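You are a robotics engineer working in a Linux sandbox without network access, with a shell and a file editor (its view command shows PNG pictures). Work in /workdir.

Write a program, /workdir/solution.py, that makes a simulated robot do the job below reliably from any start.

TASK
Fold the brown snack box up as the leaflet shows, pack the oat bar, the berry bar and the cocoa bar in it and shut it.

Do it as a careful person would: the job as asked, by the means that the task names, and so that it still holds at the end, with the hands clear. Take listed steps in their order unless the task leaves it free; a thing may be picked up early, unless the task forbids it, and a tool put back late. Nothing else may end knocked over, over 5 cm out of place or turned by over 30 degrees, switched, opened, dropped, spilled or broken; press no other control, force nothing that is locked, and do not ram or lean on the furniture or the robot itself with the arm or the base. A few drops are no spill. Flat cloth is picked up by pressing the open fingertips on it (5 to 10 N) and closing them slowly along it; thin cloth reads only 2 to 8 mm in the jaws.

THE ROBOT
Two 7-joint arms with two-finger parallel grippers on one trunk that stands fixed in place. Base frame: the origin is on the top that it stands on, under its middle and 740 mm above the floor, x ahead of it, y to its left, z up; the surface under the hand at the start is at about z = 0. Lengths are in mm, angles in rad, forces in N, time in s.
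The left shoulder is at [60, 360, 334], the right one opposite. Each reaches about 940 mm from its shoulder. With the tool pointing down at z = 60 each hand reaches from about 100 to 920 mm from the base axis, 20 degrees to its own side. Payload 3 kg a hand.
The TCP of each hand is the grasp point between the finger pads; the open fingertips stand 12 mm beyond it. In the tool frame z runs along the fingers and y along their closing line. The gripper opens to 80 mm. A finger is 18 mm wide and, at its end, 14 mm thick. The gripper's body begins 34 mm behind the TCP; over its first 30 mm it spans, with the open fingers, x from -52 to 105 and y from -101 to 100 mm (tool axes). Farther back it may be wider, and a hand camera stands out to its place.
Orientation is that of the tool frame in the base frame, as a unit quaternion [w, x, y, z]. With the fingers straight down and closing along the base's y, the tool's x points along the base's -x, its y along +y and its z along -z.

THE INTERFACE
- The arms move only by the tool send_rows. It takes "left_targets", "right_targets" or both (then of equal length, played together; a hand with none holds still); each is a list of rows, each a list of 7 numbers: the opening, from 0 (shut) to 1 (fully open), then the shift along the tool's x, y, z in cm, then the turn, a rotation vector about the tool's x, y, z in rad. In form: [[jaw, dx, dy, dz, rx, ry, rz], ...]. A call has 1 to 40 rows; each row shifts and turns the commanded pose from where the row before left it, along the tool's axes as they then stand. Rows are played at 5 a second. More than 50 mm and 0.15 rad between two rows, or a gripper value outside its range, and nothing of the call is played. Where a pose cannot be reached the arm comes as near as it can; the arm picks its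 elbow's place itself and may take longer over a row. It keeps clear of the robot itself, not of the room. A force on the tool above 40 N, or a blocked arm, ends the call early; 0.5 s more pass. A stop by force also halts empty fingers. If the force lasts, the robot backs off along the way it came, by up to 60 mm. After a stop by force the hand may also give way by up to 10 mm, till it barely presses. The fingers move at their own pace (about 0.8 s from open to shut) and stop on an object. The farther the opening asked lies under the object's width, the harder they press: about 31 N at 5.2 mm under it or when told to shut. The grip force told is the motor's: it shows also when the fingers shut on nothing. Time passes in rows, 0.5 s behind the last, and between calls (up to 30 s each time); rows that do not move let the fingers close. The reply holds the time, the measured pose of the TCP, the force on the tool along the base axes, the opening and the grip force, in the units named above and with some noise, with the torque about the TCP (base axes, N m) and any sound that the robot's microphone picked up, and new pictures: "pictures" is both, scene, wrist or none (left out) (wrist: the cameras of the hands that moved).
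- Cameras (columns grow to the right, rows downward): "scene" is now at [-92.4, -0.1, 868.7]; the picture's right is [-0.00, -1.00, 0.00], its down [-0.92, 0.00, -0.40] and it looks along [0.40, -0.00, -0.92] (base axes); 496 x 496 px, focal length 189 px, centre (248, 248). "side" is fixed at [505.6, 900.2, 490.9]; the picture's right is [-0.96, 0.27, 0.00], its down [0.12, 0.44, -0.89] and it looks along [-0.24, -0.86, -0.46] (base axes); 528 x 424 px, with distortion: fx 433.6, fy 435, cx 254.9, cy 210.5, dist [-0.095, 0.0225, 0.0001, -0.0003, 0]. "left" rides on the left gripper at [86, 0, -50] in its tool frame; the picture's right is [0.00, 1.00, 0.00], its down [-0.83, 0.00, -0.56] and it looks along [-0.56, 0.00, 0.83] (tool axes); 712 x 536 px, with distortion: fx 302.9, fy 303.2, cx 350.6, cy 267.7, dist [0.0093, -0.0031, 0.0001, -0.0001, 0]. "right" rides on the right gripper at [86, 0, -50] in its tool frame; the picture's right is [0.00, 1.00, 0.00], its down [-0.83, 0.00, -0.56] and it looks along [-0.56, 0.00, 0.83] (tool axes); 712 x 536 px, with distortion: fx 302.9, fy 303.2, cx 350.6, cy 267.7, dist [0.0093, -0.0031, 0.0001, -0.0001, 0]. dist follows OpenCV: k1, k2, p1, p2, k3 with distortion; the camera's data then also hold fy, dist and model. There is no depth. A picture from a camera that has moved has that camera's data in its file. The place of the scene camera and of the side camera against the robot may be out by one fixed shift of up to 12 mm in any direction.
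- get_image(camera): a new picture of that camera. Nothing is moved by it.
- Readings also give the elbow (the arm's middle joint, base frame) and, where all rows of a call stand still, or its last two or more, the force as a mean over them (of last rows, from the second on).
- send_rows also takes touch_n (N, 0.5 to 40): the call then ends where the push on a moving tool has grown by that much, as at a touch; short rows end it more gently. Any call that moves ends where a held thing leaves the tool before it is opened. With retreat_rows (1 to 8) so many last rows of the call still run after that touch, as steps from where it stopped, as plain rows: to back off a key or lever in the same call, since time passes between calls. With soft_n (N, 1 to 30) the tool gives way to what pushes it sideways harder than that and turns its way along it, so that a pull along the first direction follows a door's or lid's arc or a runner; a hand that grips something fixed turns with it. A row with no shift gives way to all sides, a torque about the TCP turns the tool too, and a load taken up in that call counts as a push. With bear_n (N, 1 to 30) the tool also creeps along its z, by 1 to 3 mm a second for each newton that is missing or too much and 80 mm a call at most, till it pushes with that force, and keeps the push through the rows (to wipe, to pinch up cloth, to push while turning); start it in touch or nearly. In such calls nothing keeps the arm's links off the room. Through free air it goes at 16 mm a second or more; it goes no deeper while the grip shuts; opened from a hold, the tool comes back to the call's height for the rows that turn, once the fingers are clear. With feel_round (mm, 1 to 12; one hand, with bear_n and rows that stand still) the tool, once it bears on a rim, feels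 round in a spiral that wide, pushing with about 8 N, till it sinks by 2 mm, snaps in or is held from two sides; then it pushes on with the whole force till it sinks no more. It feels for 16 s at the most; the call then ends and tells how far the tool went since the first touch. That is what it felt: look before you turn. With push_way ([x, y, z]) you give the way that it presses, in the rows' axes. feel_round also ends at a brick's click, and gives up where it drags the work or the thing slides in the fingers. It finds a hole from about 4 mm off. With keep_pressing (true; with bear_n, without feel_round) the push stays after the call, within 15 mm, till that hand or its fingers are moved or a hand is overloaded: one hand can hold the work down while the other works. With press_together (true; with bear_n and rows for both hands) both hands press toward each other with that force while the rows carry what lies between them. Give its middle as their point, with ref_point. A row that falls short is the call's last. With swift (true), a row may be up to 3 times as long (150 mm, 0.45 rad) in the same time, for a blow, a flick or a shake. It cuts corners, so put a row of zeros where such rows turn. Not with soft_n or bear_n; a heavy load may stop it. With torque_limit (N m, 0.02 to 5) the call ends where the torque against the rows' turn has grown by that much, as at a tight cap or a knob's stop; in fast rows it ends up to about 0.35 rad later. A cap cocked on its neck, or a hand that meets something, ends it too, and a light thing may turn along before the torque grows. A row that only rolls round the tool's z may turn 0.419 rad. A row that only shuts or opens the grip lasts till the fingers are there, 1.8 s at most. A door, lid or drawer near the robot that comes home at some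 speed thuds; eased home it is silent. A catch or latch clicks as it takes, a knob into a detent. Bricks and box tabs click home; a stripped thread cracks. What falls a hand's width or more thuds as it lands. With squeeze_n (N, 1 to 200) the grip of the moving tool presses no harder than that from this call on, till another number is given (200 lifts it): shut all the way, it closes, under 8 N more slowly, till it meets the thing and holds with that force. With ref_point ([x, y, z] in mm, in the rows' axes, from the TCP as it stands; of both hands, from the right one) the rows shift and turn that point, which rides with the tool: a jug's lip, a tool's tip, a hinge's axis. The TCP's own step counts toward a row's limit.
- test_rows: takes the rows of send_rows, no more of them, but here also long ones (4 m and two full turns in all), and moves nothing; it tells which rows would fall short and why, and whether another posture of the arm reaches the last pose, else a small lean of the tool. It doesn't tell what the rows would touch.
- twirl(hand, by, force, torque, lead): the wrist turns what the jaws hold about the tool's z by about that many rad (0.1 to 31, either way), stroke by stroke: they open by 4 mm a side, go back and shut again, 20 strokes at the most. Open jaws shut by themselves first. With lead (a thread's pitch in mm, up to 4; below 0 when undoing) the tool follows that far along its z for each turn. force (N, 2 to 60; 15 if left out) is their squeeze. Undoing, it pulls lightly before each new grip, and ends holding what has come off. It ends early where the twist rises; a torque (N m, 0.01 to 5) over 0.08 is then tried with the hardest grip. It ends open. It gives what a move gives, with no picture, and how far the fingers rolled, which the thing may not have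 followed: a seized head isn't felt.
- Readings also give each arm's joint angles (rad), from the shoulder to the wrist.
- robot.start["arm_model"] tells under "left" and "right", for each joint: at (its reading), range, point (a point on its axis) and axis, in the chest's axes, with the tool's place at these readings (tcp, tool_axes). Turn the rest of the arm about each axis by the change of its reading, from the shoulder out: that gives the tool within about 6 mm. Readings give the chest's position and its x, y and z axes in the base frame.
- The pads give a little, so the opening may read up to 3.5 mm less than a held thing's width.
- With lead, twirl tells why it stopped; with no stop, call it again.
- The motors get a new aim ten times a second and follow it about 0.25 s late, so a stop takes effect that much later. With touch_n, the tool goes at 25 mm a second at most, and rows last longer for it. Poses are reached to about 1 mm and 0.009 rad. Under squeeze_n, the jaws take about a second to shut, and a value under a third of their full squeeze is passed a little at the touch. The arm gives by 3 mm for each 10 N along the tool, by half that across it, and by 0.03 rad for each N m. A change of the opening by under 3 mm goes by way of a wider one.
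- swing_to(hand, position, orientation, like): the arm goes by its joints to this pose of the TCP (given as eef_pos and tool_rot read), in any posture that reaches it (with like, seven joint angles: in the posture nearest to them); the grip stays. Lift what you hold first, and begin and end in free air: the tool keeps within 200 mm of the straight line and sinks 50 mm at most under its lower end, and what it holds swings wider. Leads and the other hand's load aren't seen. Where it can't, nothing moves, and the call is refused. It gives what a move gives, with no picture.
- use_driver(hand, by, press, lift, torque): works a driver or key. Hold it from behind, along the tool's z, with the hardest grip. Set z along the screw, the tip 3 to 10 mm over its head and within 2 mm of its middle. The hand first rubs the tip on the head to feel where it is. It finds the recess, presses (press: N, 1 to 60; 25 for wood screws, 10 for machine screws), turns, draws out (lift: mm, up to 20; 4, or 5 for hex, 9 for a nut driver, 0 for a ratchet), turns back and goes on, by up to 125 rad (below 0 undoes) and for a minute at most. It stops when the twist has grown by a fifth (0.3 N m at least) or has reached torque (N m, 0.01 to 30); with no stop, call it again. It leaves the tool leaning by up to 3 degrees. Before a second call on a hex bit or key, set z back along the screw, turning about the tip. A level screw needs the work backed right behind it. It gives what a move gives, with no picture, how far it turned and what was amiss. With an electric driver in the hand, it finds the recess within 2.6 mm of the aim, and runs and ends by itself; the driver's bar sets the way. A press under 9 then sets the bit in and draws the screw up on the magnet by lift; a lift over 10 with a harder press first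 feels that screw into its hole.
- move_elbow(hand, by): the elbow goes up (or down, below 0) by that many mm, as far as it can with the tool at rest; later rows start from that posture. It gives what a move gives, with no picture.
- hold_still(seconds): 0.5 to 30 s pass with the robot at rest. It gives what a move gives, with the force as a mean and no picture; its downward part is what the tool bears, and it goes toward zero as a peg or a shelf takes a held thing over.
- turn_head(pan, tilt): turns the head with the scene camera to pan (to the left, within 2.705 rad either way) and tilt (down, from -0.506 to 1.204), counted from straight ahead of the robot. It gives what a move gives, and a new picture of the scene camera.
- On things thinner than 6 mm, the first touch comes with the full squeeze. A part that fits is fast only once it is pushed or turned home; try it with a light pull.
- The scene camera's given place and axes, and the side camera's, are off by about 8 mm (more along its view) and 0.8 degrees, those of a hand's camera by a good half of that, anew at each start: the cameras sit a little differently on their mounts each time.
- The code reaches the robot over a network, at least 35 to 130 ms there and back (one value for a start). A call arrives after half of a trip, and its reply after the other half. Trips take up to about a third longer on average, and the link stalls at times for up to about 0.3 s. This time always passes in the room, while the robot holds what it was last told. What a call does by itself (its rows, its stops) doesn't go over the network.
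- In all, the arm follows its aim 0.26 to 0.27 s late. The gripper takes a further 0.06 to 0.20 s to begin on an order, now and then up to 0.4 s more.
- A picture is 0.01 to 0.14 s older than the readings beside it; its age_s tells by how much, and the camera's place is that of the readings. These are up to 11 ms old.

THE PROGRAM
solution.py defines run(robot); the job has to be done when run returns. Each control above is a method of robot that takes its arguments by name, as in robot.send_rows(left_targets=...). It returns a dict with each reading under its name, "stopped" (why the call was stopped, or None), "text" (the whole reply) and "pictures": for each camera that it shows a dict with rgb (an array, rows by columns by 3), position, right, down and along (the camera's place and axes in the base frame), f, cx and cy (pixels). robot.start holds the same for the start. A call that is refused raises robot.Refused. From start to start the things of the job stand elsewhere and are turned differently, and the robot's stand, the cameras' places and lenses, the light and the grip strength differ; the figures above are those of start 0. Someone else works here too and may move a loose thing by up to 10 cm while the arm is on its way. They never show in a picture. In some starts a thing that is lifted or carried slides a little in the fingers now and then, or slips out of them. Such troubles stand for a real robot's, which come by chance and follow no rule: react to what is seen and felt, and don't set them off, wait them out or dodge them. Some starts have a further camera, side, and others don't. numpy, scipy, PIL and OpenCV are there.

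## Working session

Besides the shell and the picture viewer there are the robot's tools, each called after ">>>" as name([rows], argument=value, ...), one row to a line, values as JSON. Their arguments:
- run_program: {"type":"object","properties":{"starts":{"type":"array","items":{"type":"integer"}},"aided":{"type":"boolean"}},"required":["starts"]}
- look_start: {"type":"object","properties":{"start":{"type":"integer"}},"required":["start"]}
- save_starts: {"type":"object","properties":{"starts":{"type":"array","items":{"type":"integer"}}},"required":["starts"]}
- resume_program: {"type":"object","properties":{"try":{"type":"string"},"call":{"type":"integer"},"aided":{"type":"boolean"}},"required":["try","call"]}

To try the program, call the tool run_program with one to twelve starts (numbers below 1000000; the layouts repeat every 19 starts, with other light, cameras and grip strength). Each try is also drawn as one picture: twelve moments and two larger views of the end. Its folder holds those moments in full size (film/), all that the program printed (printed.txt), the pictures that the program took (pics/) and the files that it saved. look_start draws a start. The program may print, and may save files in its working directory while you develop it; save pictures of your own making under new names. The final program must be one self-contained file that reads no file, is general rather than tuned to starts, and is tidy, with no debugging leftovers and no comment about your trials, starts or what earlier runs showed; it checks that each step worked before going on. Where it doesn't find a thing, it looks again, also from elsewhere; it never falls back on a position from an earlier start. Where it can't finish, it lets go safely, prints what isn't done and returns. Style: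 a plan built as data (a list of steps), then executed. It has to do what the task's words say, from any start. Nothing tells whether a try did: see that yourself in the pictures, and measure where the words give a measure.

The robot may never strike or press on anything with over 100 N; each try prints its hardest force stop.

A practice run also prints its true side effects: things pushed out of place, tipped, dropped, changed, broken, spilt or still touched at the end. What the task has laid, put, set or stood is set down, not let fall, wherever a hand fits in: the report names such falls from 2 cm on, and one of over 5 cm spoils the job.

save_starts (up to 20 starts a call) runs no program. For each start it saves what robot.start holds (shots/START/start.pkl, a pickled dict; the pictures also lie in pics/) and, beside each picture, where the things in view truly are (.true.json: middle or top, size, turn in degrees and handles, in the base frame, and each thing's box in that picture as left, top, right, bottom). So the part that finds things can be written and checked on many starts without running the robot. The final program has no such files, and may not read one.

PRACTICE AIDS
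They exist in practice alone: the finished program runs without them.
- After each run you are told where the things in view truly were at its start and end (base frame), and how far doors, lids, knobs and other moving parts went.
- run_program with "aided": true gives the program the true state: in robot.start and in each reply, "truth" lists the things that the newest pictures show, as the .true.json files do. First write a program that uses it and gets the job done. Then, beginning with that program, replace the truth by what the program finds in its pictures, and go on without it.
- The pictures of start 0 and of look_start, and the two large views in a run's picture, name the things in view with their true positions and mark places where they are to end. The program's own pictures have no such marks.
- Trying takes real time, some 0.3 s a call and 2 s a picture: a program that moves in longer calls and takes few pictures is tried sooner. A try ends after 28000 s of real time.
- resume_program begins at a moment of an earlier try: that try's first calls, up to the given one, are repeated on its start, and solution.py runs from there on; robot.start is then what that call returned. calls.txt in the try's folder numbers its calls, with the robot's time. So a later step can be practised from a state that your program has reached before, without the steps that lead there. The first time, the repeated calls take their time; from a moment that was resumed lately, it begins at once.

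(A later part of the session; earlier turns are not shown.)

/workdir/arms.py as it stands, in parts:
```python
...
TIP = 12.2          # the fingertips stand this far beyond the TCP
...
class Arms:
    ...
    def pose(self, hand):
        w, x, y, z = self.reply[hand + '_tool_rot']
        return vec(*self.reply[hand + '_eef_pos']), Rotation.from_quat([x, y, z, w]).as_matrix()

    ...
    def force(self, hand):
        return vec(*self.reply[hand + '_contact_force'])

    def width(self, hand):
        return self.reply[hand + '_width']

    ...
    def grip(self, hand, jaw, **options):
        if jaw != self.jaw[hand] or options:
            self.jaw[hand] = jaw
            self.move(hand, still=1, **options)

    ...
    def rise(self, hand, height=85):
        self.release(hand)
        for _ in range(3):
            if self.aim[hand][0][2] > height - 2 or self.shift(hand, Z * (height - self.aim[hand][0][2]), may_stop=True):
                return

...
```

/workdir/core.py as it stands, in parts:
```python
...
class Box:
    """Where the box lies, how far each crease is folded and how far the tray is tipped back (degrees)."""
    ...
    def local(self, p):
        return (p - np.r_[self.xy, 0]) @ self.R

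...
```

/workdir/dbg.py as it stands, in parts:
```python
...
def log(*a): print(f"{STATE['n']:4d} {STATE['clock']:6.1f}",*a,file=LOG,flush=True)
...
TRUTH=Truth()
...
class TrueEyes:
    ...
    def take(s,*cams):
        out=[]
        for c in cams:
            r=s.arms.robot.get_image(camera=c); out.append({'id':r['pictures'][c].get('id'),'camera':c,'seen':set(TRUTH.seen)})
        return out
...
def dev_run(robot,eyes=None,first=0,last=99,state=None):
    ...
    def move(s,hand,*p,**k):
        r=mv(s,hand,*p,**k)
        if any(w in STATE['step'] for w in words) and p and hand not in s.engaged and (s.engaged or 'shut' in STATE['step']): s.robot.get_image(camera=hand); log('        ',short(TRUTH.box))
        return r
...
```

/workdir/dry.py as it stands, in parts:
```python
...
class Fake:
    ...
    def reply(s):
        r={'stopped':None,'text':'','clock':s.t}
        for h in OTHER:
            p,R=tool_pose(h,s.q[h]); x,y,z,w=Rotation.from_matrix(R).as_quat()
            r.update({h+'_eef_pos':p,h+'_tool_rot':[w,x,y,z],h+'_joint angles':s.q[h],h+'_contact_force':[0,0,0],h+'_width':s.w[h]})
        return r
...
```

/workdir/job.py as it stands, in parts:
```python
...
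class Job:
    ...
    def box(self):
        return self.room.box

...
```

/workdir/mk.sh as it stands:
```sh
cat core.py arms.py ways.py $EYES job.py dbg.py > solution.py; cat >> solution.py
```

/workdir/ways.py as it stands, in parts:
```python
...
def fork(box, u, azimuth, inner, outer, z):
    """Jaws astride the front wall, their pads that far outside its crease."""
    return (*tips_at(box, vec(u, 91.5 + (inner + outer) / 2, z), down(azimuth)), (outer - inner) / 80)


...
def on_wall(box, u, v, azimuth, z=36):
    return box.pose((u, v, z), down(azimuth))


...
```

>>> run_program(starts=[46,42,54,20], aided=true)

```text
start 46: the program ran to its end; ended at 749 s after 492 calls; force stops 4, the hardest at 53 N; side effects: none; picture: runs/092_start46/film.png
truly, at the start (base frame, mm): brown snack box middle [180.0, -28.0, 2.0], turned -177.0 degrees; oat bar middle [522.0, 417.0, 10.0], turned -24.0 degrees; brown snack box inside top [180.0, -30.0, 3.0], turned -177.0 degrees; berry bar middle [302.0, 453.0, 10.0], turned 119.0 degrees; cocoa bar middle [377.0, -563.0, 10.0], turned -75.0 degrees; charging chart middle [761.0, -50.0, 133.0], turned 90.0 degrees; battery pack middle [500.0, 270.0, 13.0], turned -168.0 degrees; leaflet middle [415.0, -79.0, 133.0], turned -89.0 degrees
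truly, at the end (base frame, mm): brown snack box middle [285.0, -72.0, 2.0], turned 179.0 degrees; oat bar middle [522.0, 417.0, 10.0], turned -24.0 degrees; brown snack box inside top [285.0, -73.0, 3.0], turned 179.0 degrees; berry bar middle [302.0, 453.0, 10.0], turned 119.0 degrees; cocoa bar middle [377.0, -563.0, 10.0], turned -75.0 degrees; brown snack box inner wall middle [286.0, 42.0, 63.0], turned to 71.1 degrees (shut 90.0, open 0.0); brown snack box right front ear middle [225.0, 20.0, 29.0], turned to 84.9 degrees (shut 90.0, open 0.0); brown snack box wall top middle [286.0, 52.0, 41.0], turned to -2.6 degrees (shut 90.0, open 0.0); brown snack box right side middle [195.0, -71.0, 25.0], turned to 82.0 degrees (shut 90.0, open 0.0); brown snack box front wall middle [286.0, 35.0, 20.0], turned to 51.1 degrees (shut 90.0, open 0.0); brown snack box left front ear middle [346.0, 14.0, 29.0], turned to 93.1 degrees (shut 90.0, open 0.0); brown snack box right back ear middle [221.0, -163.0, 28.0], turned to 82.1 degrees (shut 90.0, open 0.0); brown snack box left side middle [375.0, -73.0, 25.0], turned to 82.6 degrees (shut 90.0, open 0.0); brown snack box left back ear middle [348.0, -163.0, 28.0], turned to 85.1 degrees (shut 90.0, open 0.0); brown snack box back wall middle [284.0, -187.0, 2.0], turned to -0.0 degrees (shut 90.0, open 0.0); leaflet middle [516.0, -79.0, 133.0], turned -90.0 degrees
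truly, parts that move: brown snack box lid flap turns from 90 (shut) to 0 (open) degrees: 0 at the start, 0 to 0.1 on the way, 0.1 at the end; brown snack box left lid wing turns from 90 (shut) to 0 (open) degrees: 0 at the start, 0 to 0.2 on the way, 0.2 at the end; brown snack box lid turns from 90 (shut) to 0 (open) degrees: 0 at the start, -0.4 to 0.2 on the way, 0 at the end; brown snack box left back ear turns from 90 (shut) to 0 (open) degrees: 0 at the start, -9.3 to 156.3 on the way, 85.1 at the end; brown snack box left side turns from 90 (shut) to 0 (open) degrees: 0 at the start, 0 to 139 on the way, 82.6 at the end; brown snack box left front ear turns from 90 (shut) to 0 (open) degrees: -0 at the start, -9.3 to 169.6 on the way, 93.1 at the end; brown snack box back wall turns from 90 (shut) to 0 (open) degrees: -0 at the start, -0.3 to 11.8 on the way, -0 at the end; brown snack box front wall turns from 90 (shut) to 0 (open) degrees: -0 at the start, -0 to 90.3 on the way, 51.1 at the end
   ! 347 13 roll_over: the left hand was stopped: stopped in row 2 (left hand): the force on the tool passed its limit at 40 N (the r
   ! 379 13 roll_over: the left hand was stopped: stopped in row 3 (left hand): the force on the tool passed its limit at 53 N (the r
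   ! 408 13 roll_over: the left hand was stopped: stopped in row 5 (left hand): the force on the tool passed its limit at 40 N (the r
   ! 439 13 roll_over: the left hand was stopped: stopped in row 3 (left hand): the force on the tool passed its limit at 51 N (the r
FAILED 13 roll the front wall over till its tabs click the card does not stay folded
end 492 749 s; real 745 cpu 63 (285.2,-71.6,-0.5) side+=83 side-=82 fe+=93 fe-=85 be+=85 be-=82 front=51 top=-3 inner=71

start 42: the program ran to its end; ended at 858 s after 569 calls; force stops 4, the hardest at 40 N; side effects: none; picture: runs/092_start42/film.png
truly, at the start (base frame, mm): brown snack box middle [196.0, -119.0, 2.0], turned 143.0 degrees; oat bar middle [551.0, 444.0, 10.0], turned 60.0 degrees; brown snack box inside top [195.0, -120.0, 3.0], turned 143.0 degrees; berry bar middle [327.0, 366.0, 10.0], turned -175.0 degrees; cocoa bar middle [438.0, -478.0, 10.0], turned 58.0 degrees; leaflet middle [500.0, -63.0, 133.0], turned -91.0 degrees; brown snack box left front ear middle [355.0, -91.0, 2.0], turned to -0.0 degrees (shut 90.0, open 0.0); brown snack box left side middle [284.0, -185.0, 2.0], turned to 0.0 degrees (shut 90.0, open 0.0); battery pack middle [500.0, 270.0, 13.0], turned -168.0 degrees; brown snack box front wall middle [266.0, -27.0, 2.0], turned to -0.0 degrees (shut 90.0, open 0.0); brown snack box wall top middle [282.0, -5.0, 2.0], turned to -0.0 degrees (shut 90.0, open 0.0); brown snack box left back ear middle [215.0, -277.0, 2.0], turned to 0.0 degrees (shut 90.0, open 0.0); brown snack box inner wall middle [298.0, 16.0, 2.0], turned to 0.0 degrees (shut 90.0, open 0.0); charging chart middle [761.0, -50.0, 133.0], turned 90.0 degrees; brown snack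 box back wall middle [127.0, -211.0, 2.0], turned to -0.0 degrees (shut 90.0, open 0.0); brown snack box right front ear middle [180.0, 41.0, 2.0], turned to -0.0 degrees (shut 90.0, open 0.0)
truly, at the end (base frame, mm): brown snack box middle [283.0, -62.0, 2.0], turned -180.0 degrees; oat bar middle [551.0, 444.0, 10.0], turned 60.0 degrees; brown snack box inside top [283.0, -64.0, 3.0], turned -180.0 degrees; berry bar middle [369.0, 430.0, 10.0], turned -180.0 degrees; cocoa bar middle [438.0, -478.0, 10.0], turned 58.0 degrees; brown snack box inner wall middle [282.0, 38.0, 56.0], turned to 43.4 degrees (shut 90.0, open 0.0); brown snack box right front ear middle [222.0, 26.0, 28.0], turned to 88.4 degrees (shut 90.0, open 0.0); brown snack box wall top middle [282.0, 58.0, 41.0], turned to 55.7 degrees (shut 90.0, open 0.0); brown snack box right side middle [193.0, -63.0, 25.0], turned to 83.8 degrees (shut 90.0, open 0.0); brown snack box front wall middle [282.0, 44.0, 20.0], turned to 50.0 degrees (shut 90.0, open 0.0); brown snack box left front ear middle [343.0, 25.0, 29.0], turned to 92.0 degrees (shut 90.0, open 0.0); brown snack box right back ear middle [220.0, -154.0, 28.0], turned to 82.3 degrees (shut 90.0, open 0.0); brown snack box left side middle [372.0, -62.0, 25.0], turned to 82.0 degrees (shut 90.0, open 0.0); brown snack box left back ear middle [346.0, -152.0, 28.0], turned to 86.6 degrees (shut 90.0, open 0.0); brown snack box back wall middle [283.0, -178.0, 2.0], turned to -0.0 degrees (shut 90.0, open 0.0); leaflet middle [504.0, -63.0, 133.0], turned -91.0 degrees
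truly, parts that move: brown snack box left front ear turns from 90 (shut) to 0 (open) degrees: -0 at the start, -6.8 to 167.7 on the way, 92 at the end; brown snack box left side turns from 90 (shut) to 0 (open) degrees: 0 at the start, 0 to 137.8 on the way, 82 at the end; brown snack box front wall turns from 90 (shut) to 0 (open) degrees: -0 at the start, -0.1 to 90 on the way, 50 at the end; brown snack box wall top turns from 90 (shut) to 0 (open) degrees: -0 at the start, -0.2 to 97.6 on the way, 55.7 at the end; brown snack box left back ear turns from 90 (shut) to 0 (open) degrees: 0 at the start, -6.8 to 159.2 on the way, 86.6 at the end; brown snack box inner wall turns from 90 (shut) to 0 (open) degrees: 0 at the start, -0.9 to 80.9 on the way, 43.4 at the end; brown snack box back wall turns from 90 (shut) to 0 (open) degrees: -0 at the start, -0.2 to 0.3 on the way, -0 at the end; brown snack box right front ear turns from 90 (shut) to 0 (open) degrees: -0 at the start, -12.7 to 161.7 on the way, 88.4 at the end
   ! 39 4 clear_bar berry: the left hand was stopped: stopped in row 2 (left hand): the force on the tool changed by as much as was asked
   ! 427 13 roll_over: the left hand was stopped: stopped in row 5 (left hand): the held thing left the tool; the commanded pose is n
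   ! 502 13 roll_over: the left hand was stopped: stopped in row 5 (left hand): the force on the tool passed its limit at 40 N (the r
   ! 531 13 roll_over: the left hand was stopped: stopped in row 5 (left hand): the force on the tool passed its limit at 40 N (the r
   ! 560 13 roll_over: the left hand was stopped: stopped in row 5 (left hand): the force on the tool passed its limit at 40 N (the r
FAILED 13 roll the front wall over till its tabs click the left hand was stopped: stopped in row 5 (left hand): the force on the tool passed its limit at 40 N (the readings are from after the stop); the commanded pose is now the measured one
end 569 858 s; real 918 cpu 88 (282.6,-62.4,0.3) side+=82 side-=84 fe+=92 fe-=88 be+=87 be-=82 front=50 top=56 inner=43

start 54: the program ran to its end; ended at 1210 s after 706 calls; force stops 0; side effects: none; picture: runs/092_start54/film.png
truly, at the start (base frame, mm): brown snack box middle [43.0, 179.0, 2.0], turned 160.0 degrees; oat bar middle [280.0, 367.0, 10.0], turned 89.0 degrees; brown snack box inside top [43.0, 178.0, 3.0], turned 160.0 degrees; berry bar middle [333.0, 580.0, 10.0], turned -128.0 degrees; cocoa bar middle [455.0, -292.0, 10.0], turned -162.0 degrees; leaflet middle [366.0, 21.0, 133.0], turned -87.0 degrees; charging chart middle [711.0, 100.0, 133.0], turned 90.0 degrees; battery pack middle [450.0, 420.0, 13.0], turned -168.0 degrees; brown snack box inner wall middle [102.0, 337.0, 2.0], turned to 0.0 degrees (shut 90.0, open 0.0); brown snack box left front ear middle [187.0, 251.0, 2.0], turned to -0.0 degrees (shut 90.0, open 0.0); brown snack box wall top middle [93.0, 313.0, 2.0], turned to -0.0 degrees (shut 90.0, open 0.0); brown snack box front wall middle [84.0, 287.0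, 2.0], turned to -0.0 degrees (shut 90.0, open 0.0)
truly, at the end (base frame, mm): brown snack box middle [314.0, 33.0, 2.0], turned -180.0 degrees; oat bar middle [315.0, -30.0, 13.0], turned 179.0 degrees; brown snack box inside top [314.0, 31.0, 3.0], turned -180.0 degrees; berry bar middle [314.0, 33.0, 13.0], turned -180.0 degrees; cocoa bar middle [491.0, 580.0, 10.0], turned -90.0 degrees; leaflet middle [516.0, 21.0, 133.0], turned -90.0 degrees; brown snack box left side middle [404.0, 33.0, 25.0], turned to 83.5 degrees (shut 90.0, open 0.0); brown snack box inner wall middle [314.0, 138.0, 48.0], turned to 63.0 degrees (shut 90.0, open 0.0); brown snack box left front ear middle [374.0, 123.0, 28.0], turned to 85.9 degrees (shut 90.0, open 0.0); brown snack box left back ear middle [377.0, -57.0, 28.0], turned to 85.9 degrees (shut 90.0, open 0.0); brown snack box wall top middle [314.0, 160.0, 36.0], turned to 54.7 degrees (shut 90.0, open 0.0); brown snack box front wall middle [314.0, 142.0, 17.0], turned to 41.1 degrees (shut 90.0, open 0.0); brown snack box right front ear middle [254.0, 123.0, 28.0], turned to 86.1 degrees (shut 90.0, open 0.0); brown snack box right side middle [225.0, 33.0, 25.0], turned to 83.4 degrees (shut 90.0, open 0.0); brown snack box right back ear middle [251.0, -59.0, 28.0], turned to 82.0 degrees (shut 90.0, open 0.0); brown snack box back wall middle [315.0, -82.0, 2.0], turned to 1.2 degrees (shut 90.0, open 0.0)
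truly, parts that move: brown snack box inner wall turns from 90 (shut) to 0 (open) degrees: 0 at the start, 0 to 109.5 on the way, 63 at the end; brown snack box left front ear turns from 90 (shut) to 0 (open) degrees: -0 at the start, -10.6 to 155.3 on the way, 85.9 at the end; brown snack box wall top turns from 90 (shut) to 0 (open) degrees: -0 at the start, -0.3 to 97.7 on the way, 54.7 at the end; brown snack box front wall turns from 90 (shut) to 0 (open) degrees: -0 at the start, -0.1 to 90.5 on the way, 41.1 at the end; brown snack box left side turns from 90 (shut) to 0 (open) degrees: 0 at the start, -0.1 to 139.6 on the way, 83.5 at the end; brown snack box left back ear turns from 90 (shut) to 0 (open) degrees: 0 at the start, -10.6 to 157.4 on the way, 85.9 at the end; brown snack box left lid wing turns from 90 (shut) to 0 (open) degrees: 0 at the start, 0 to 160.5 on the way, 95.8 at the end; brown snack box back wall turns from 90 (shut) to 0 (open) degrees: -0 at the start, -0.3 to 88.5 on the way, 1.2 at the end
   ! 76 3 clear_bar oat: the right hand was stopped: stopped in row 27 (right hand): the arm was blocked (forearm on something outside)
   ! 614 19 pack berry: the left hand was stopped: stopped in row 1 (left hand): the force on the tool changed by as much as was asked
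   ! 628 19 pack berry: the right hand was stopped: stopped in row 1 (right hand): the force on the tool changed by as much as was ask
   ! 652 19 pack berry: the right hand was stopped: stopped in row 1 (right hand): the force on the tool changed by as much as was ask
   ! 676 19 pack berry: the right hand was stopped: stopped in row 1 (right hand): the force on the tool changed by as much as was ask
   ! 700 19 pack berry: the left hand was stopped: stopped in row 1 (left hand): the force on the tool changed by as much as was asked
FAILED 19 pack the berry bar the left hand was stopped: stopped in row 1 (left hand): the force on the tool changed by as much as was asked; the commanded pose now lies on the row's line, as far along as the tool got
end 705 1209 s; real 1256 cpu 102 (314.4,33.0,0.2) side+=84 side-=83 fe+=86 fe-=86 be+=86 be-=82 front=41 top=55 inner=63 flap=58 wing+=96 wing-=92

start 20: the program ran to its end; ended at 832 s after 534 calls; force stops 4, the hardest at 52 N; side effects: none; picture: runs/092_start20/film.png
truly, at the start (base frame, mm): brown snack box middle [40.0, 192.0, 2.0], turned -179.0 degrees; oat bar middle [264.0, 520.0, 10.0], turned 140.0 degrees; brown snack box inside top [40.0, 191.0, 3.0], turned -179.0 degrees; berry bar middle [388.0, 611.0, 10.0], turned 80.0 degrees; cocoa bar middle [271.0, -205.0, 10.0], turned 15.0 degrees; charging chart middle [711.0, 100.0, 133.0], turned 90.0 degrees; leaflet middle [402.0, 109.0, 133.0], turned -86.0 degrees; battery pack middle [450.0, 420.0, 13.0], turned -168.0 degrees; brown snack box left front ear middle [148.0, 312.0, 2.0], turned to -0.0 degrees (shut 90.0, open 0.0); brown snack box left side middle [150.0, 195.0, 2.0], turned to 0.0 degrees (shut 90.0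, open 0.0)
truly, at the end (base frame, mm): brown snack box middle [283.0, -60.0, 2.0], turned 180.0 degrees; oat bar middle [264.0, 520.0, 10.0], turned 140.0 degrees; brown snack box inside top [283.0, -62.0, 3.0], turned 180.0 degrees; berry bar middle [388.0, 611.0, 10.0], turned 80.0 degrees; cocoa bar middle [458.0, -260.0, 10.0], turned 90.0 degrees; brown snack box inner wall middle [283.0, 39.0, 56.0], turned to 42.5 degrees (shut 90.0, open 0.0); brown snack box wall top middle [283.0, 60.0, 41.0], turned to 55.8 degrees (shut 90.0, open 0.0); brown snack box left front ear middle [343.0, 30.0, 28.0], turned to 85.0 degrees (shut 90.0, open 0.0); brown snack box left side middle [372.0, -60.0, 25.0], turned to 83.1 degrees (shut 90.0, open 0.0); brown snack box front wall middle [283.0, 46.0, 20.0], turned to 50.5 degrees (shut 90.0, open 0.0); leaflet middle [517.0, 110.0, 133.0], turned -90.0 degrees; brown snack box left back ear middle [346.0, -151.0, 28.0], turned to 85.5 degrees (shut 90.0, open 0.0); brown snack box right side middle [194.0, -60.0, 25.0], turned to 83.2 degrees (shut 90.0, open 0.0); brown snack box right back ear middle [220.0, -152.0, 28.0], turned to 82.6 degrees (shut 90.0, open 0.0); brown snack box back wall middle [283.0, -176.0, 2.0], turned to -0.0 degrees (shut 90.0, open 0.0); brown snack box lid flap middle [283.0, -391.0, 2.0], turned to 0.1 degrees (shut 90.0, open 0.0)
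truly, parts that move: brown snack box left front ear turns from 90 (shut) to 0 (open) degrees: -0 at the start, -10.5 to 157.1 on the way, 85 at the end; brown snack box left side turns from 90 (shut) to 0 (open) degrees: 0 at the start, 0 to 139.6 on the way, 83.1 at the end; brown snack box left back ear turns from 90 (shut) to 0 (open) degrees: 0 at the start, -10.5 to 156.5 on the way, 85.5 at the end; brown snack box left lid wing turns from 90 (shut) to 0 (open) degrees: 0 at the start, -0.1 to 0.3 on the way, 0.2 at the end; brown snack box back wall turns from 90 (shut) to 0 (open) degrees: -0 at the start, -0.1 to 6.6 on the way, -0 at the end; brown snack box front wall turns from 90 (shut) to 0 (open) degrees: -0 at the start, -0.1 to 90.9 on the way, 50.5 at the end; brown snack box lid turns from 90 (shut) to 0 (open) degrees: 0 at the start, -0.3 to 0.8 on the way, 0 at the end; brown snack box right side turns from 90 (shut) to 0 (open) degrees: 0 at the start, 0 to 139.6 on the way, 83.2 at the end
   ! 95 6 fold_side side+: no free way for the left arm
   ! 420 13 roll_over: the left hand was stopped: stopped in row 3 (left hand): the force on the tool passed its limit at 52 N (the r
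   ! 449 13 roll_over: the left hand was stopped: stopped in row 4 (left hand): the force on the tool passed its limit at 40 N (the r
   ! 480 13 roll_over: the left hand was stopped: stopped in row 3 (left hand): the force on the tool passed its limit at 40 N (the r
   ! 520 13 roll_over: the left hand was stopped: stopped in row 3 (left hand): the force on the tool passed its limit at 41 N (the r
FAILED 13 roll the front wall over till its tabs click the left hand was stopped: stopped in row 3 (left hand): the force on the tool passed its limit at 41 N (the readings are from after the stop); the commanded pose is now the measured one
end 529 832 s; real 886 cpu 85 (282.8,-60.2,0.0) side+=83 side-=83 fe+=85 fe-=85 be+=86 be-=83 front=50 top=56 inner=42
```

```bash
cd /workdir && cat > lg.sh <<'E'
# lg.sh RUN FROMSTEP NLINES [SKIP]
awk "/STEP $2 /{f=1} f" runs/$1/log.txt | grep -v "swing off\|fit_box\|begin\|swing " | sed -E 's/stopped in row/STOP/; s/\(the readings.*//; s/the force on the tool//; s/side\+=[0-9]+ side-=[0-9]+ //; s/be\+=[0-9]+ be-=[0-9]+ //; s/ +/ /g; s/send_ //' | cut -c1-150 | tail -n +${4:-1} | head -$3
E
sh lg.sh 092_start46 13 22 6; echo; sh lg.sh 092_start54 13 40 6; echo; sh lg.sh 092_start20 13 24 6;  echo; sh lg.sh 092_start42 13 32 6
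```

```text
 330 578.0 r [ 20. -123.7 17.3] F [-4.2 1.7 21.5] w 79.9 bear_n=18
 331 578.8 l [ 23.5 173.7 90.2] F [ 0.2 -0. -0.9] w 39.9
 332 578.8 (282.9,-59.2,0.0) fe+=93 fe-=85 front=48 top=35 inner=4
 333 581.7 l [ 24.9 100.7 91. ] F [-1.2 0.7 0.5] w 39.7
 334 581.7 (282.9,-59.2,0.0) fe+=93 fe-=89 front=85 top=46 inner=6
 335 583.4 l [25.3 86.3 64.5] F [2.2 0.2 4.3] w 40.0
 336 583.4 (282.9,-59.2,0.0) fe+=98 fe-=95 front=88 top=76 inner=15
 337 584.6 l [25. 94.3 64.9] F [ 0.8 -0.4 3.3] w 58.0
 338 584.6 (282.9,-59.2,0.0) fe+=96 fe-=94 front=88 top=77 inner=13
 339 586.3 l [25.2 94. 53.2] F [-2. -3.4 5.7] w 57.9
 340 586.3 (282.9,-59.2,0.0) fe+=94 fe-=91 front=89 top=98 inner=15
 341 588.0 l [25.5 81.4 51.7] F [ 1.7 -0.1 7.3] w 28.0
 342 588.0 (282.9,-59.0,0.0) fe+=93 fe-=90 front=89 top=98 inner=20
 343 590.1 l [25.1 78.9 33.9] F [0.9 0.3 6.3] w 28.8
 344 590.1 (282.9,-59.0,0.0) fe+=92 fe-=90 front=90 top=98 inner=46
 345 591.5 l [25.2 82.9 33. ] F [-1.1 -0.3 4.8] w 20.8
 346 591.5 (283.3,-59.0,0.1) fe+=91 fe-=90 front=90 top=97 inner=59
 347 592.6 l [25.8 83.5 35. ] F [0.7 2.8 3.6] w 15.8 STOP 2 (left hand): passed its limit at 40 N 
 347 592.6 !! TROUBLE the left hand was stopped: STOP 2 (left hand): passed its limit at 40 N 
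 348 593.6 l [25.3 83. 34.2] F [ 0.6 -1.1 0.9] w 40.0
 349 594.6 l [24.9 84.7 84.4] F [0.2 0.4 0. ] w 39.8
 350 594.6 (284.0,-55.6,-0.0) fe+=88 fe-=85 front=51 top=56 inner=40

 367 676.7 r [ 19.2 -122.8 17.1] F [-2.1 1. 18.5] w 79.9 bear_n=18
 368 677.5 l [ 25.1 181.5 84.9] F [-0.6 -0.2 0.4] w 40.1
 369 677.5 (282.9,-60.2,0.0) fe+=85 fe-=85 front=37 top=46
 370 680.8 l [25. 97.5 86. ] F [0.2 0.8 0.4] w 40.0
 371 680.8 (282.9,-60.2,0.0) fe+=88 fe-=85 front=80 top=64 inner=3
 372 682.6 l [24.9 86.3 64.7] F [1.6 0.6 2.4] w 40.1
 373 682.6 (282.8,-60.2,0.0) fe+=94 fe-=85 front=84 top=83 inner=10
 374 683.9 l [25.1 95.8 65.2] F [-0.3 1.1 2.1] w 58.5
 375 683.9 (282.8,-60.2,0.0) fe+=93 fe-=85 front=83 top=85 inner=9
 376 685.6 l [25. 94.2 54.8] F [ 0.4 -2. 7.3] w 57.7
 377 685.6 (282.8,-60.2,0.0) fe+=91 fe-=85 front=86 top=94 inner=17
 378 687.4 l [25.4 82.6 53.7] F [2. 0.6 8.5] w 27.7
 379 687.4 (282.8,-60.0,0.0) fe+=90 fe-=85 front=86 top=93 inner=25
 380 689.1 l [25.1 80. 34.4] F [0.2 2.9 5.4] w 28.6
 381 689.1 (282.8,-60.0,0.0) fe+=90 fe-=85 front=89 top=98 inner=48
 382 690.6 l [25.2 83.4 33.1] F [ 0.8 -1.3 3.5] w 20.6
 383 690.6 (282.8,-60.0,0.0) fe+=90 fe-=85 front=89 top=97 inner=61
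 384 693.0 l [25.1 88.2 35.4] F [-0.4 3.5 9.8] w 9.1
 385 693.0 (282.8,-60.3,0.1) fe+=90 fe-=85 front=90 top=71 inner=109
 386 694.9 l [25. 88.3 35.4] F [-1. 0.1 0.4] w 31.9
 387 696.0 l [24.4 88.1 82.3] F [0.5 0.2 0.2] w 31.9
 388 696.0 (282.8,-60.3,0.1) fe+=90 fe-=85 front=90 top=70 inner=108
 389 697.8 l [24.4 88. 82.1] F [0.3 0.2 0.6] w 0.2
 390 698.7 l [24.5 88.5 69.5] F [ 0.8 -0.7 -1. ] w 0.2
 391 698.7 (282.8,-60.3,0.1) fe+=90 fe-=85 front=90 top=70 inner=108
 392 701.5 l [24.5 88. 64. ] F [-4.8 5.1 18.8] w 0.2 bear_n=20
 393 702.4 l [24. 88. 83.2] F [-0. -0.2 0.8] w 0.2
 394 702.4 (282.8,-60.3,0.1) fe+=90 fe-=85 front=90 top=70 inner=108
 395 703.4 r [ 20.3 -122.6 20.6] F [ 0.6 -0.1 0.3] w 80.0
 396 704.5 r [ 18.5 -124.1 85.7] F [-0.7 0.2 -0.2] w 80.0
 398 709.2 l [24.5 87.8 83.1] F [-0.4 0.3 0.1] w 79.5
 401 711.3 == STEP 14 raise_back real 672 cpu 76
 402 713.6 l [ 59. 75.6 249.5] F [ 0.1 -0.7 -0.3] w 39.3
 405 717.0 l [-88.6 -0.3 36.2] F [ 0.2 -0.1 -0.5] w 39.3
 406 718.3 l [-88.6 -0.3 35.9] F [-0.2 0.1 0.2] w 2.3
 407 720.1 l [-80.1 79.4 36.3] F [-0.2 0.5 0.3] w 2.3
 408 721.4 l [-89.5 -1.3 36.2] F [ 0.8 0.2 -0.4] w 39.7
 409 723.2 l [-88.4 -1. 85.6] F [-0.1 0.8 -0.4] w 39.7
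 413 729.1 l [ 0.2 88.2 36. ] F [ 0.1 -0.2 0. ] w 39.7
 414 730.4 l [-0.7 87.7 35.1] F [ 0.4 -0.2 0. ] w 9.0

 363 649.3 r [ 20.7 -123. 17.1] F [-2.2 -0. 18.4] w 79.6 bear_n=18
 364 650.1 l [ 25.3 174. 91.9] F [-0.3 -0.1 1.2] w 40.0
 365 650.1 (284.4,-61.1,-0.2) fe+=85 fe-=84 front=49 top=34
 366 653.0 l [ 25.5 102.5 92.6] F [1. 0.7 0.4] w 40.0
 367 653.0 (284.4,-61.1,-0.2) fe+=89 fe-=84 front=84 top=46 inner=3
 368 654.9 l [25.4 86.9 65. ] F [ 0.1 -0.6 4.5] w 40.2
 369 654.9 (284.4,-61.2,-0.2) fe+=93 fe-=84 front=87 top=76 inner=15
 370 656.0 l [25.4 95. 64.9] F [1.4 0.3 2.8] w 58.3
 371 656.0 (284.4,-61.2,-0.2) fe+=94 fe-=84 front=88 top=79 inner=12
 372 657.6 l [25.5 94.5 53.9] F [ 1.2 -3.4 4.7] w 57.9
 373 657.6 (284.4,-61.2,-0.2) fe+=90 fe-=84 front=89 top=97 inner=14
 374 659.4 l [26.2 81.9 52.3] F [0.8 1.1 7.9] w 27.3
 375 659.4 (284.4,-61.2,-0.2) fe+=90 fe-=84 front=89 top=98 inner=20
 376 661.0 l [25.2 79. 33.9] F [-0.6 -0.4 5.4] w 28.4
 377 661.0 (284.4,-61.2,-0.2) fe+=90 fe-=84 front=90 top=98 inner=47
 378 662.4 l [25.2 83.2 33.2] F [-0.5 -5. -0.5] w 20.6
 379 662.4 (284.4,-61.2,-0.2) fe+=90 fe-=84 front=89 top=97 inner=61
 380 664.4 l [25.6 86. 33.9] F [ 0.6 -6.8 2.5] w 17.2
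 381 664.4 (284.9,-60.3,-0.1) fe+=90 fe-=84 front=89 top=86 inner=77
 382 666.3 l [25.3 86.2 35.4] F [-1.7 -1.8 2.3] w 32.7
 383 667.3 l [24.7 89.5 83.5] F [ 0. -0.2 0.2] w 32.3
 384 667.3 (284.9,-60.5,-0.1) fe+=85 fe-=84 front=50 top=56 inner=42
 385 668.6 l [24.9 89.2 83.5] F [ 1.2 -0.8 -0.4] w 0.0
 386 669.3 l [25.3 86.8 71.3] F [-1.6 -1.3 3.5] w 0.0

 402 684.2 r [ 20.2 -123.1 17.3] F [-5.1 1.3 19.6] w 79.8 bear_n=18
 403 685.1 l [ 26.6 171.4 93.3] F [ 0.7 -0.5 -0.2] w 39.9
 404 685.1 (281.5,-59.7,0.2) fe+=92 fe-=88 front=48 top=33 inner=8
 405 688.0 l [ 23.3 100.5 88.2] F [1.8 0.6 0. ] w 39.6
 406 688.0 (281.5,-59.7,0.2) fe+=92 fe-=88 front=83 top=48 inner=11
 407 689.7 l [23.9 86.9 64.8] F [-2.7 1. 4.7] w 39.7
 408 689.7 (281.5,-59.7,0.2) fe+=97 fe-=94 front=88 top=71 inner=21
 409 690.9 l [24.1 96.1 65.1] F [-1. -0.7 3.6] w 58.0
 410 690.9 (281.7,-59.6,0.1) fe+=96 fe-=94 front=87 top=74 inner=18
 411 692.0 l [24.7 94.6 53.2] F [-3.6 -0.1 4.9] w 58.0
 412 692.0 (281.7,-59.6,0.1) fe+=93 fe-=93 front=90 top=95 inner=19
 413 693.7 l [26.2 81.7 53.6] F [-0.1 0.8 6. ] w 27.6
 414 693.7 (281.7,-59.6,0.1) fe+=90 fe-=90 front=88 top=97 inner=18
 415 695.7 l [26.1 79.5 35.3] F [0.3 0.4 5.7] w 28.9
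 416 695.7 (281.7,-59.6,0.1) fe+=90 fe-=90 front=88 top=98 inner=46
 417 697.1 l [26. 82.7 34.1] F [ 1.6 -3. 3.9] w 20.7
 418 697.1 (281.7,-59.6,0.1) fe+=90 fe-=90 front=90 top=98 inner=59
 419 698.6 l [25.9 84.3 34.6] F [ 1.3 -8.6 3.2] w 18.7
 420 698.6 (281.4,-59.5,0.3) fe+=90 fe-=90 front=89 top=95 inner=64
 421 700.5 l [25.9 84.3 36.4] F [-1. -2.4 2.2] w 32.8
 422 702.3 l [26.7 88.8 83. ] F [-0.3 0.6 -1.2] w 32.5
 423 702.3 (281.4,-59.5,0.3) fe+=88 fe-=88 front=50 top=56 inner=34
 424 703.6 l [26.8 89.3 83.5] F [-1.2 2. 3. ] w 6.7
 425 704.4 l [26.7 88.9 70.3] F [3. 3.1 2.8] w 7.1
 426 704.4 (281.4,-59.5,0.3) fe+=88 fe-=88 front=38 top=74 inner=37
 427 705.9 l [26.7 87.1 63.9] F [-1.7 -0.9 3.2] w 0.1 bear_n=20 STOP 5 (left hand): the held thing left the tool; the commanded pose is now the measur
 427 705.9 !! TROUBLE the left hand was stopped: STOP 5 (left hand): the held thing left the tool; the commanded pose is now the measured one
 428 707.5 l [25.5 87.7 84.6] F [ 0.6 -0.1 1.8] w 0.1
 429 707.5 (281.4,-59.5,0.3) fe+=92 fe-=88 front=41 top=60 inner=36
 430 708.4 r [ 21.1 -123.9 21.5] F [-0.1 -0.6 0.4] w 80.0
 431 709.4 r [ 22.7 -123. 84.4] F [ 0.1 -0.6 -0.4] w 80.0
 433 714.3 l [25.5 88.1 84.4] F [-0.1 0.2 2. ] w 79.7
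```

```bash
cd /workdir && grep -m1 -A1 "STEP 13" runs/092_start46/log.txt; cat > x_roll.txt <<'E'
def run(robot):
    job=dev_run(robot,first=99,state='/workdir/runs/092_start46/state13.pkl'); arms=job.arms; job.room.box=Box((282.9,-59.2),0); hand='left'; u=25
    az=0 if arms.aim[hand][1][0,0]>0 else 180; arms.jaw[hand]=.35; arms.aim[hand]=fork(job.box,u,az,-23,5,38)[:2]
    def show(p):
        t=arms.reply['text']; r=arms.reply; job.eyes.take(hand); a=TRUTH.box.angles
        print(p,job.box.local(arms.pose(hand)[0])[1:]-(91.5,TIP),'F',arms.force(hand)[1:],'w',arms.width(hand),'g',r['left_finger_force'],[round(a[n]) for n in('front','top','inner')],'CLICK'*('click' in t),(r['stopped'] or '')[:60])
    def go(*points,**o): arms.move(hand,*[fork(job.box,u,az,*p) for p in points],**{'step':8,'may_stop':True,**o}); show(points[-1])
    def press(u,v,f): arms.move(hand,on_wall(job.box,u,v,az,72)); arms.move(hand,still=12,bear_n=f,may_stop=True); show(('press',u,v,f)); arms.rise(hand,72)
E
(cat x_roll.txt; cat <<'E'
    go((-25,2,28),(-27,2,18)); go((-27,2,9))
    for i in (-23,-19,-15,-11): go((i,1,9),still=2)
    go((-3.5,-3.5,10),still=3)
    arms.grip(hand,.4); arms.rise(hand); arms.grip(hand,0); show('up')
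    press(25,88,15); press(0,87,20); press(0,87,30)
E
) | sh mk.sh
```

```text
 321  564.7 == STEP 13 roll_over real 474 cpu 53
 321  564.7    begin 26 l[25,180]
```

>>> resume_program(try="092_start46", call=342, aided=true)

```text
start 46: the program ran to its end; ended at 600 s after 30 calls; force stops 5, the hardest at 46 N; side effects: sb box lid is still touched; picture: runs/093_start46/film.png
truly, at the start (base frame, mm): brown snack box middle [180.0, -28.0, 2.0], turned -177.0 degrees; oat bar middle [522.0, 417.0, 10.0], turned -24.0 degrees; brown snack box inside top [180.0, -30.0, 3.0], turned -177.0 degrees; berry bar middle [302.0, 453.0, 10.0], turned 119.0 degrees; cocoa bar middle [377.0, -563.0, 10.0], turned -75.0 degrees; charging chart middle [761.0, -50.0, 133.0], turned 90.0 degrees; battery pack middle [500.0, 270.0, 13.0], turned -168.0 degrees; leaflet middle [415.0, -79.0, 133.0], turned -89.0 degrees
truly, at the end (base frame, mm): brown snack box middle [182.0, -35.0, 2.0], turned -177.0 degrees; oat bar middle [522.0, 417.0, 10.0], turned -24.0 degrees; brown snack box inside top [182.0, -37.0, 3.0], turned -177.0 degrees; berry bar middle [302.0, 453.0, 10.0], turned 119.0 degrees; cocoa bar middle [377.0, -563.0, 10.0], turned -75.0 degrees; brown snack box left back ear middle [298.0, -144.0, 2.0], turned to 0.9 degrees (shut 90.0, open 0.0); brown snack box left lid wing middle [295.0, -258.0, 2.0], turned to 0.4 degrees (shut 90.0, open 0.0); brown snack box left side middle [292.0, -29.0, 2.0], turned to -0.0 degrees (shut 90.0, open 0.0); brown snack box left front ear middle [285.0, 88.0, 2.0], turned to 0.5 degrees (shut 90.0, open 0.0); brown snack box back wall middle [188.0, -151.0, 2.0], turned to -0.0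 degrees (shut 90.0, open 0.0); brown snack box lid middle [195.0, -260.0, 2.0], turned to 0.0 degrees (shut 90.0, open 0.0); brown snack box front wall middle [175.0, 80.0, 2.0], turned to 0.1 degrees (shut 90.0, open 0.0); brown snack box wall top middle [174.0, 106.0, 2.0], turned to -0.1 degrees (shut 90.0, open 0.0); brown snack box inner wall middle [172.0, 133.0, 2.0], turned to 0.2 degrees (shut 90.0, open 0.0); brown snack box lid flap middle [201.0, -366.0, 2.0], turned to 0.1 degrees (shut 90.0, open 0.0); brown snack box right lid wing middle [95.0, -269.0, 2.0], turned to 0.1 degrees (shut 90.0, open 0.0)
truly, parts that move: brown snack box lid flap turns from 90 (shut) to 0 (open) degrees: 0 at the start, 0 to 0.1 on the way, 0.1 at the end; brown snack box left lid wing turns from 90 (shut) to 0 (open) degrees: 0 at the start, -0.3 to 0.4 on the way, 0.4 at the end; brown snack box lid turns from 90 (shut) to 0 (open) degrees: 0 at the start, -0.3 to 0.2 on the way, 0 at the end; brown snack box left back ear turns from 90 (shut) to 0 (open) degrees: 0 at the start, 0 to 1 on the way, 0.9 at the end; brown snack box left side turns from 90 (shut) to 0 (open) degrees: 0 at the start, -0.1 to 0.2 on the way, -0 at the end; brown snack box left front ear turns from 90 (shut) to 0 (open) degrees: -0 at the start, -0.1 to 0.5 on the way, 0.5 at the end; brown snack box back wall turns from 90 (shut) to 0 (open) degrees: -0 at the start, -0.2 to 0.2 on the way, -0 at the end; brown snack box front wall turns from 90 (shut) to 0 (open) degrees: -0 at the start, -0.1 to 0.2 on the way, 0.1 at the end
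end 321 0 s; real 468 cpu 1 (282.8,-59.2,0.0) side+=83 side-=83 fe+=93 fe-=85 be+=85 be-=82 front=48 top=35 inner=4
(-27, 2, 18) [-12.8  17.6] F [-0.6 -0.1] w 28.6 g 0.1 [0, 0, 0]  
(-27, 2, 9) [-12.6   8.1] F [ 0.1 -0.9] w 28.6 g 0.0 [0, 0, 0]  
(-23, 1, 9) [-10.    7.9] F [0.  0.3] w 23.8 g 0.0 [0, 0, 0]  
(-19, 1, 9) [-8.4  8.2] F [-0.2  0.2] w 19.7 g 0.0 [0, 0, 0]  
(-15, 1, 9) [-6.5  8.1] F [-0.7 -0.4] w 15.7 g 0.0 [0, 0, 0]  
(-11, 1, 9) [-4.3  8. ] F [0.6 1.2] w 11.5 g 0.0 [0, 0, 0]  
(-3.5, -3.5, 10) [-3.5  9.1] F [-0.5 -0.6] w 0.0 g 32.5 [0, 0, 0]  
up [-4.2 71.7] F [-0.2  0.1] w 0.0 g 32.6 [0, 0, 0]  
('press', 25, 88, 15) [-4.2  2.9] F [ 2.8 19. ] w 0.0 g 33.0 [0, 0, 0]  
('press', 0, 87, 20) [-4.8  4. ] F [-0.4  0.1] w 8.6 g 0.0 [0, 0, 0]  stopped in row 11 (left hand): the force on the tool passed 
('press', 0, 87, 30) [-4.6  2.7] F [ 8.1 29.3] w 0.0 g 0.0 [0, 0, 0]
```

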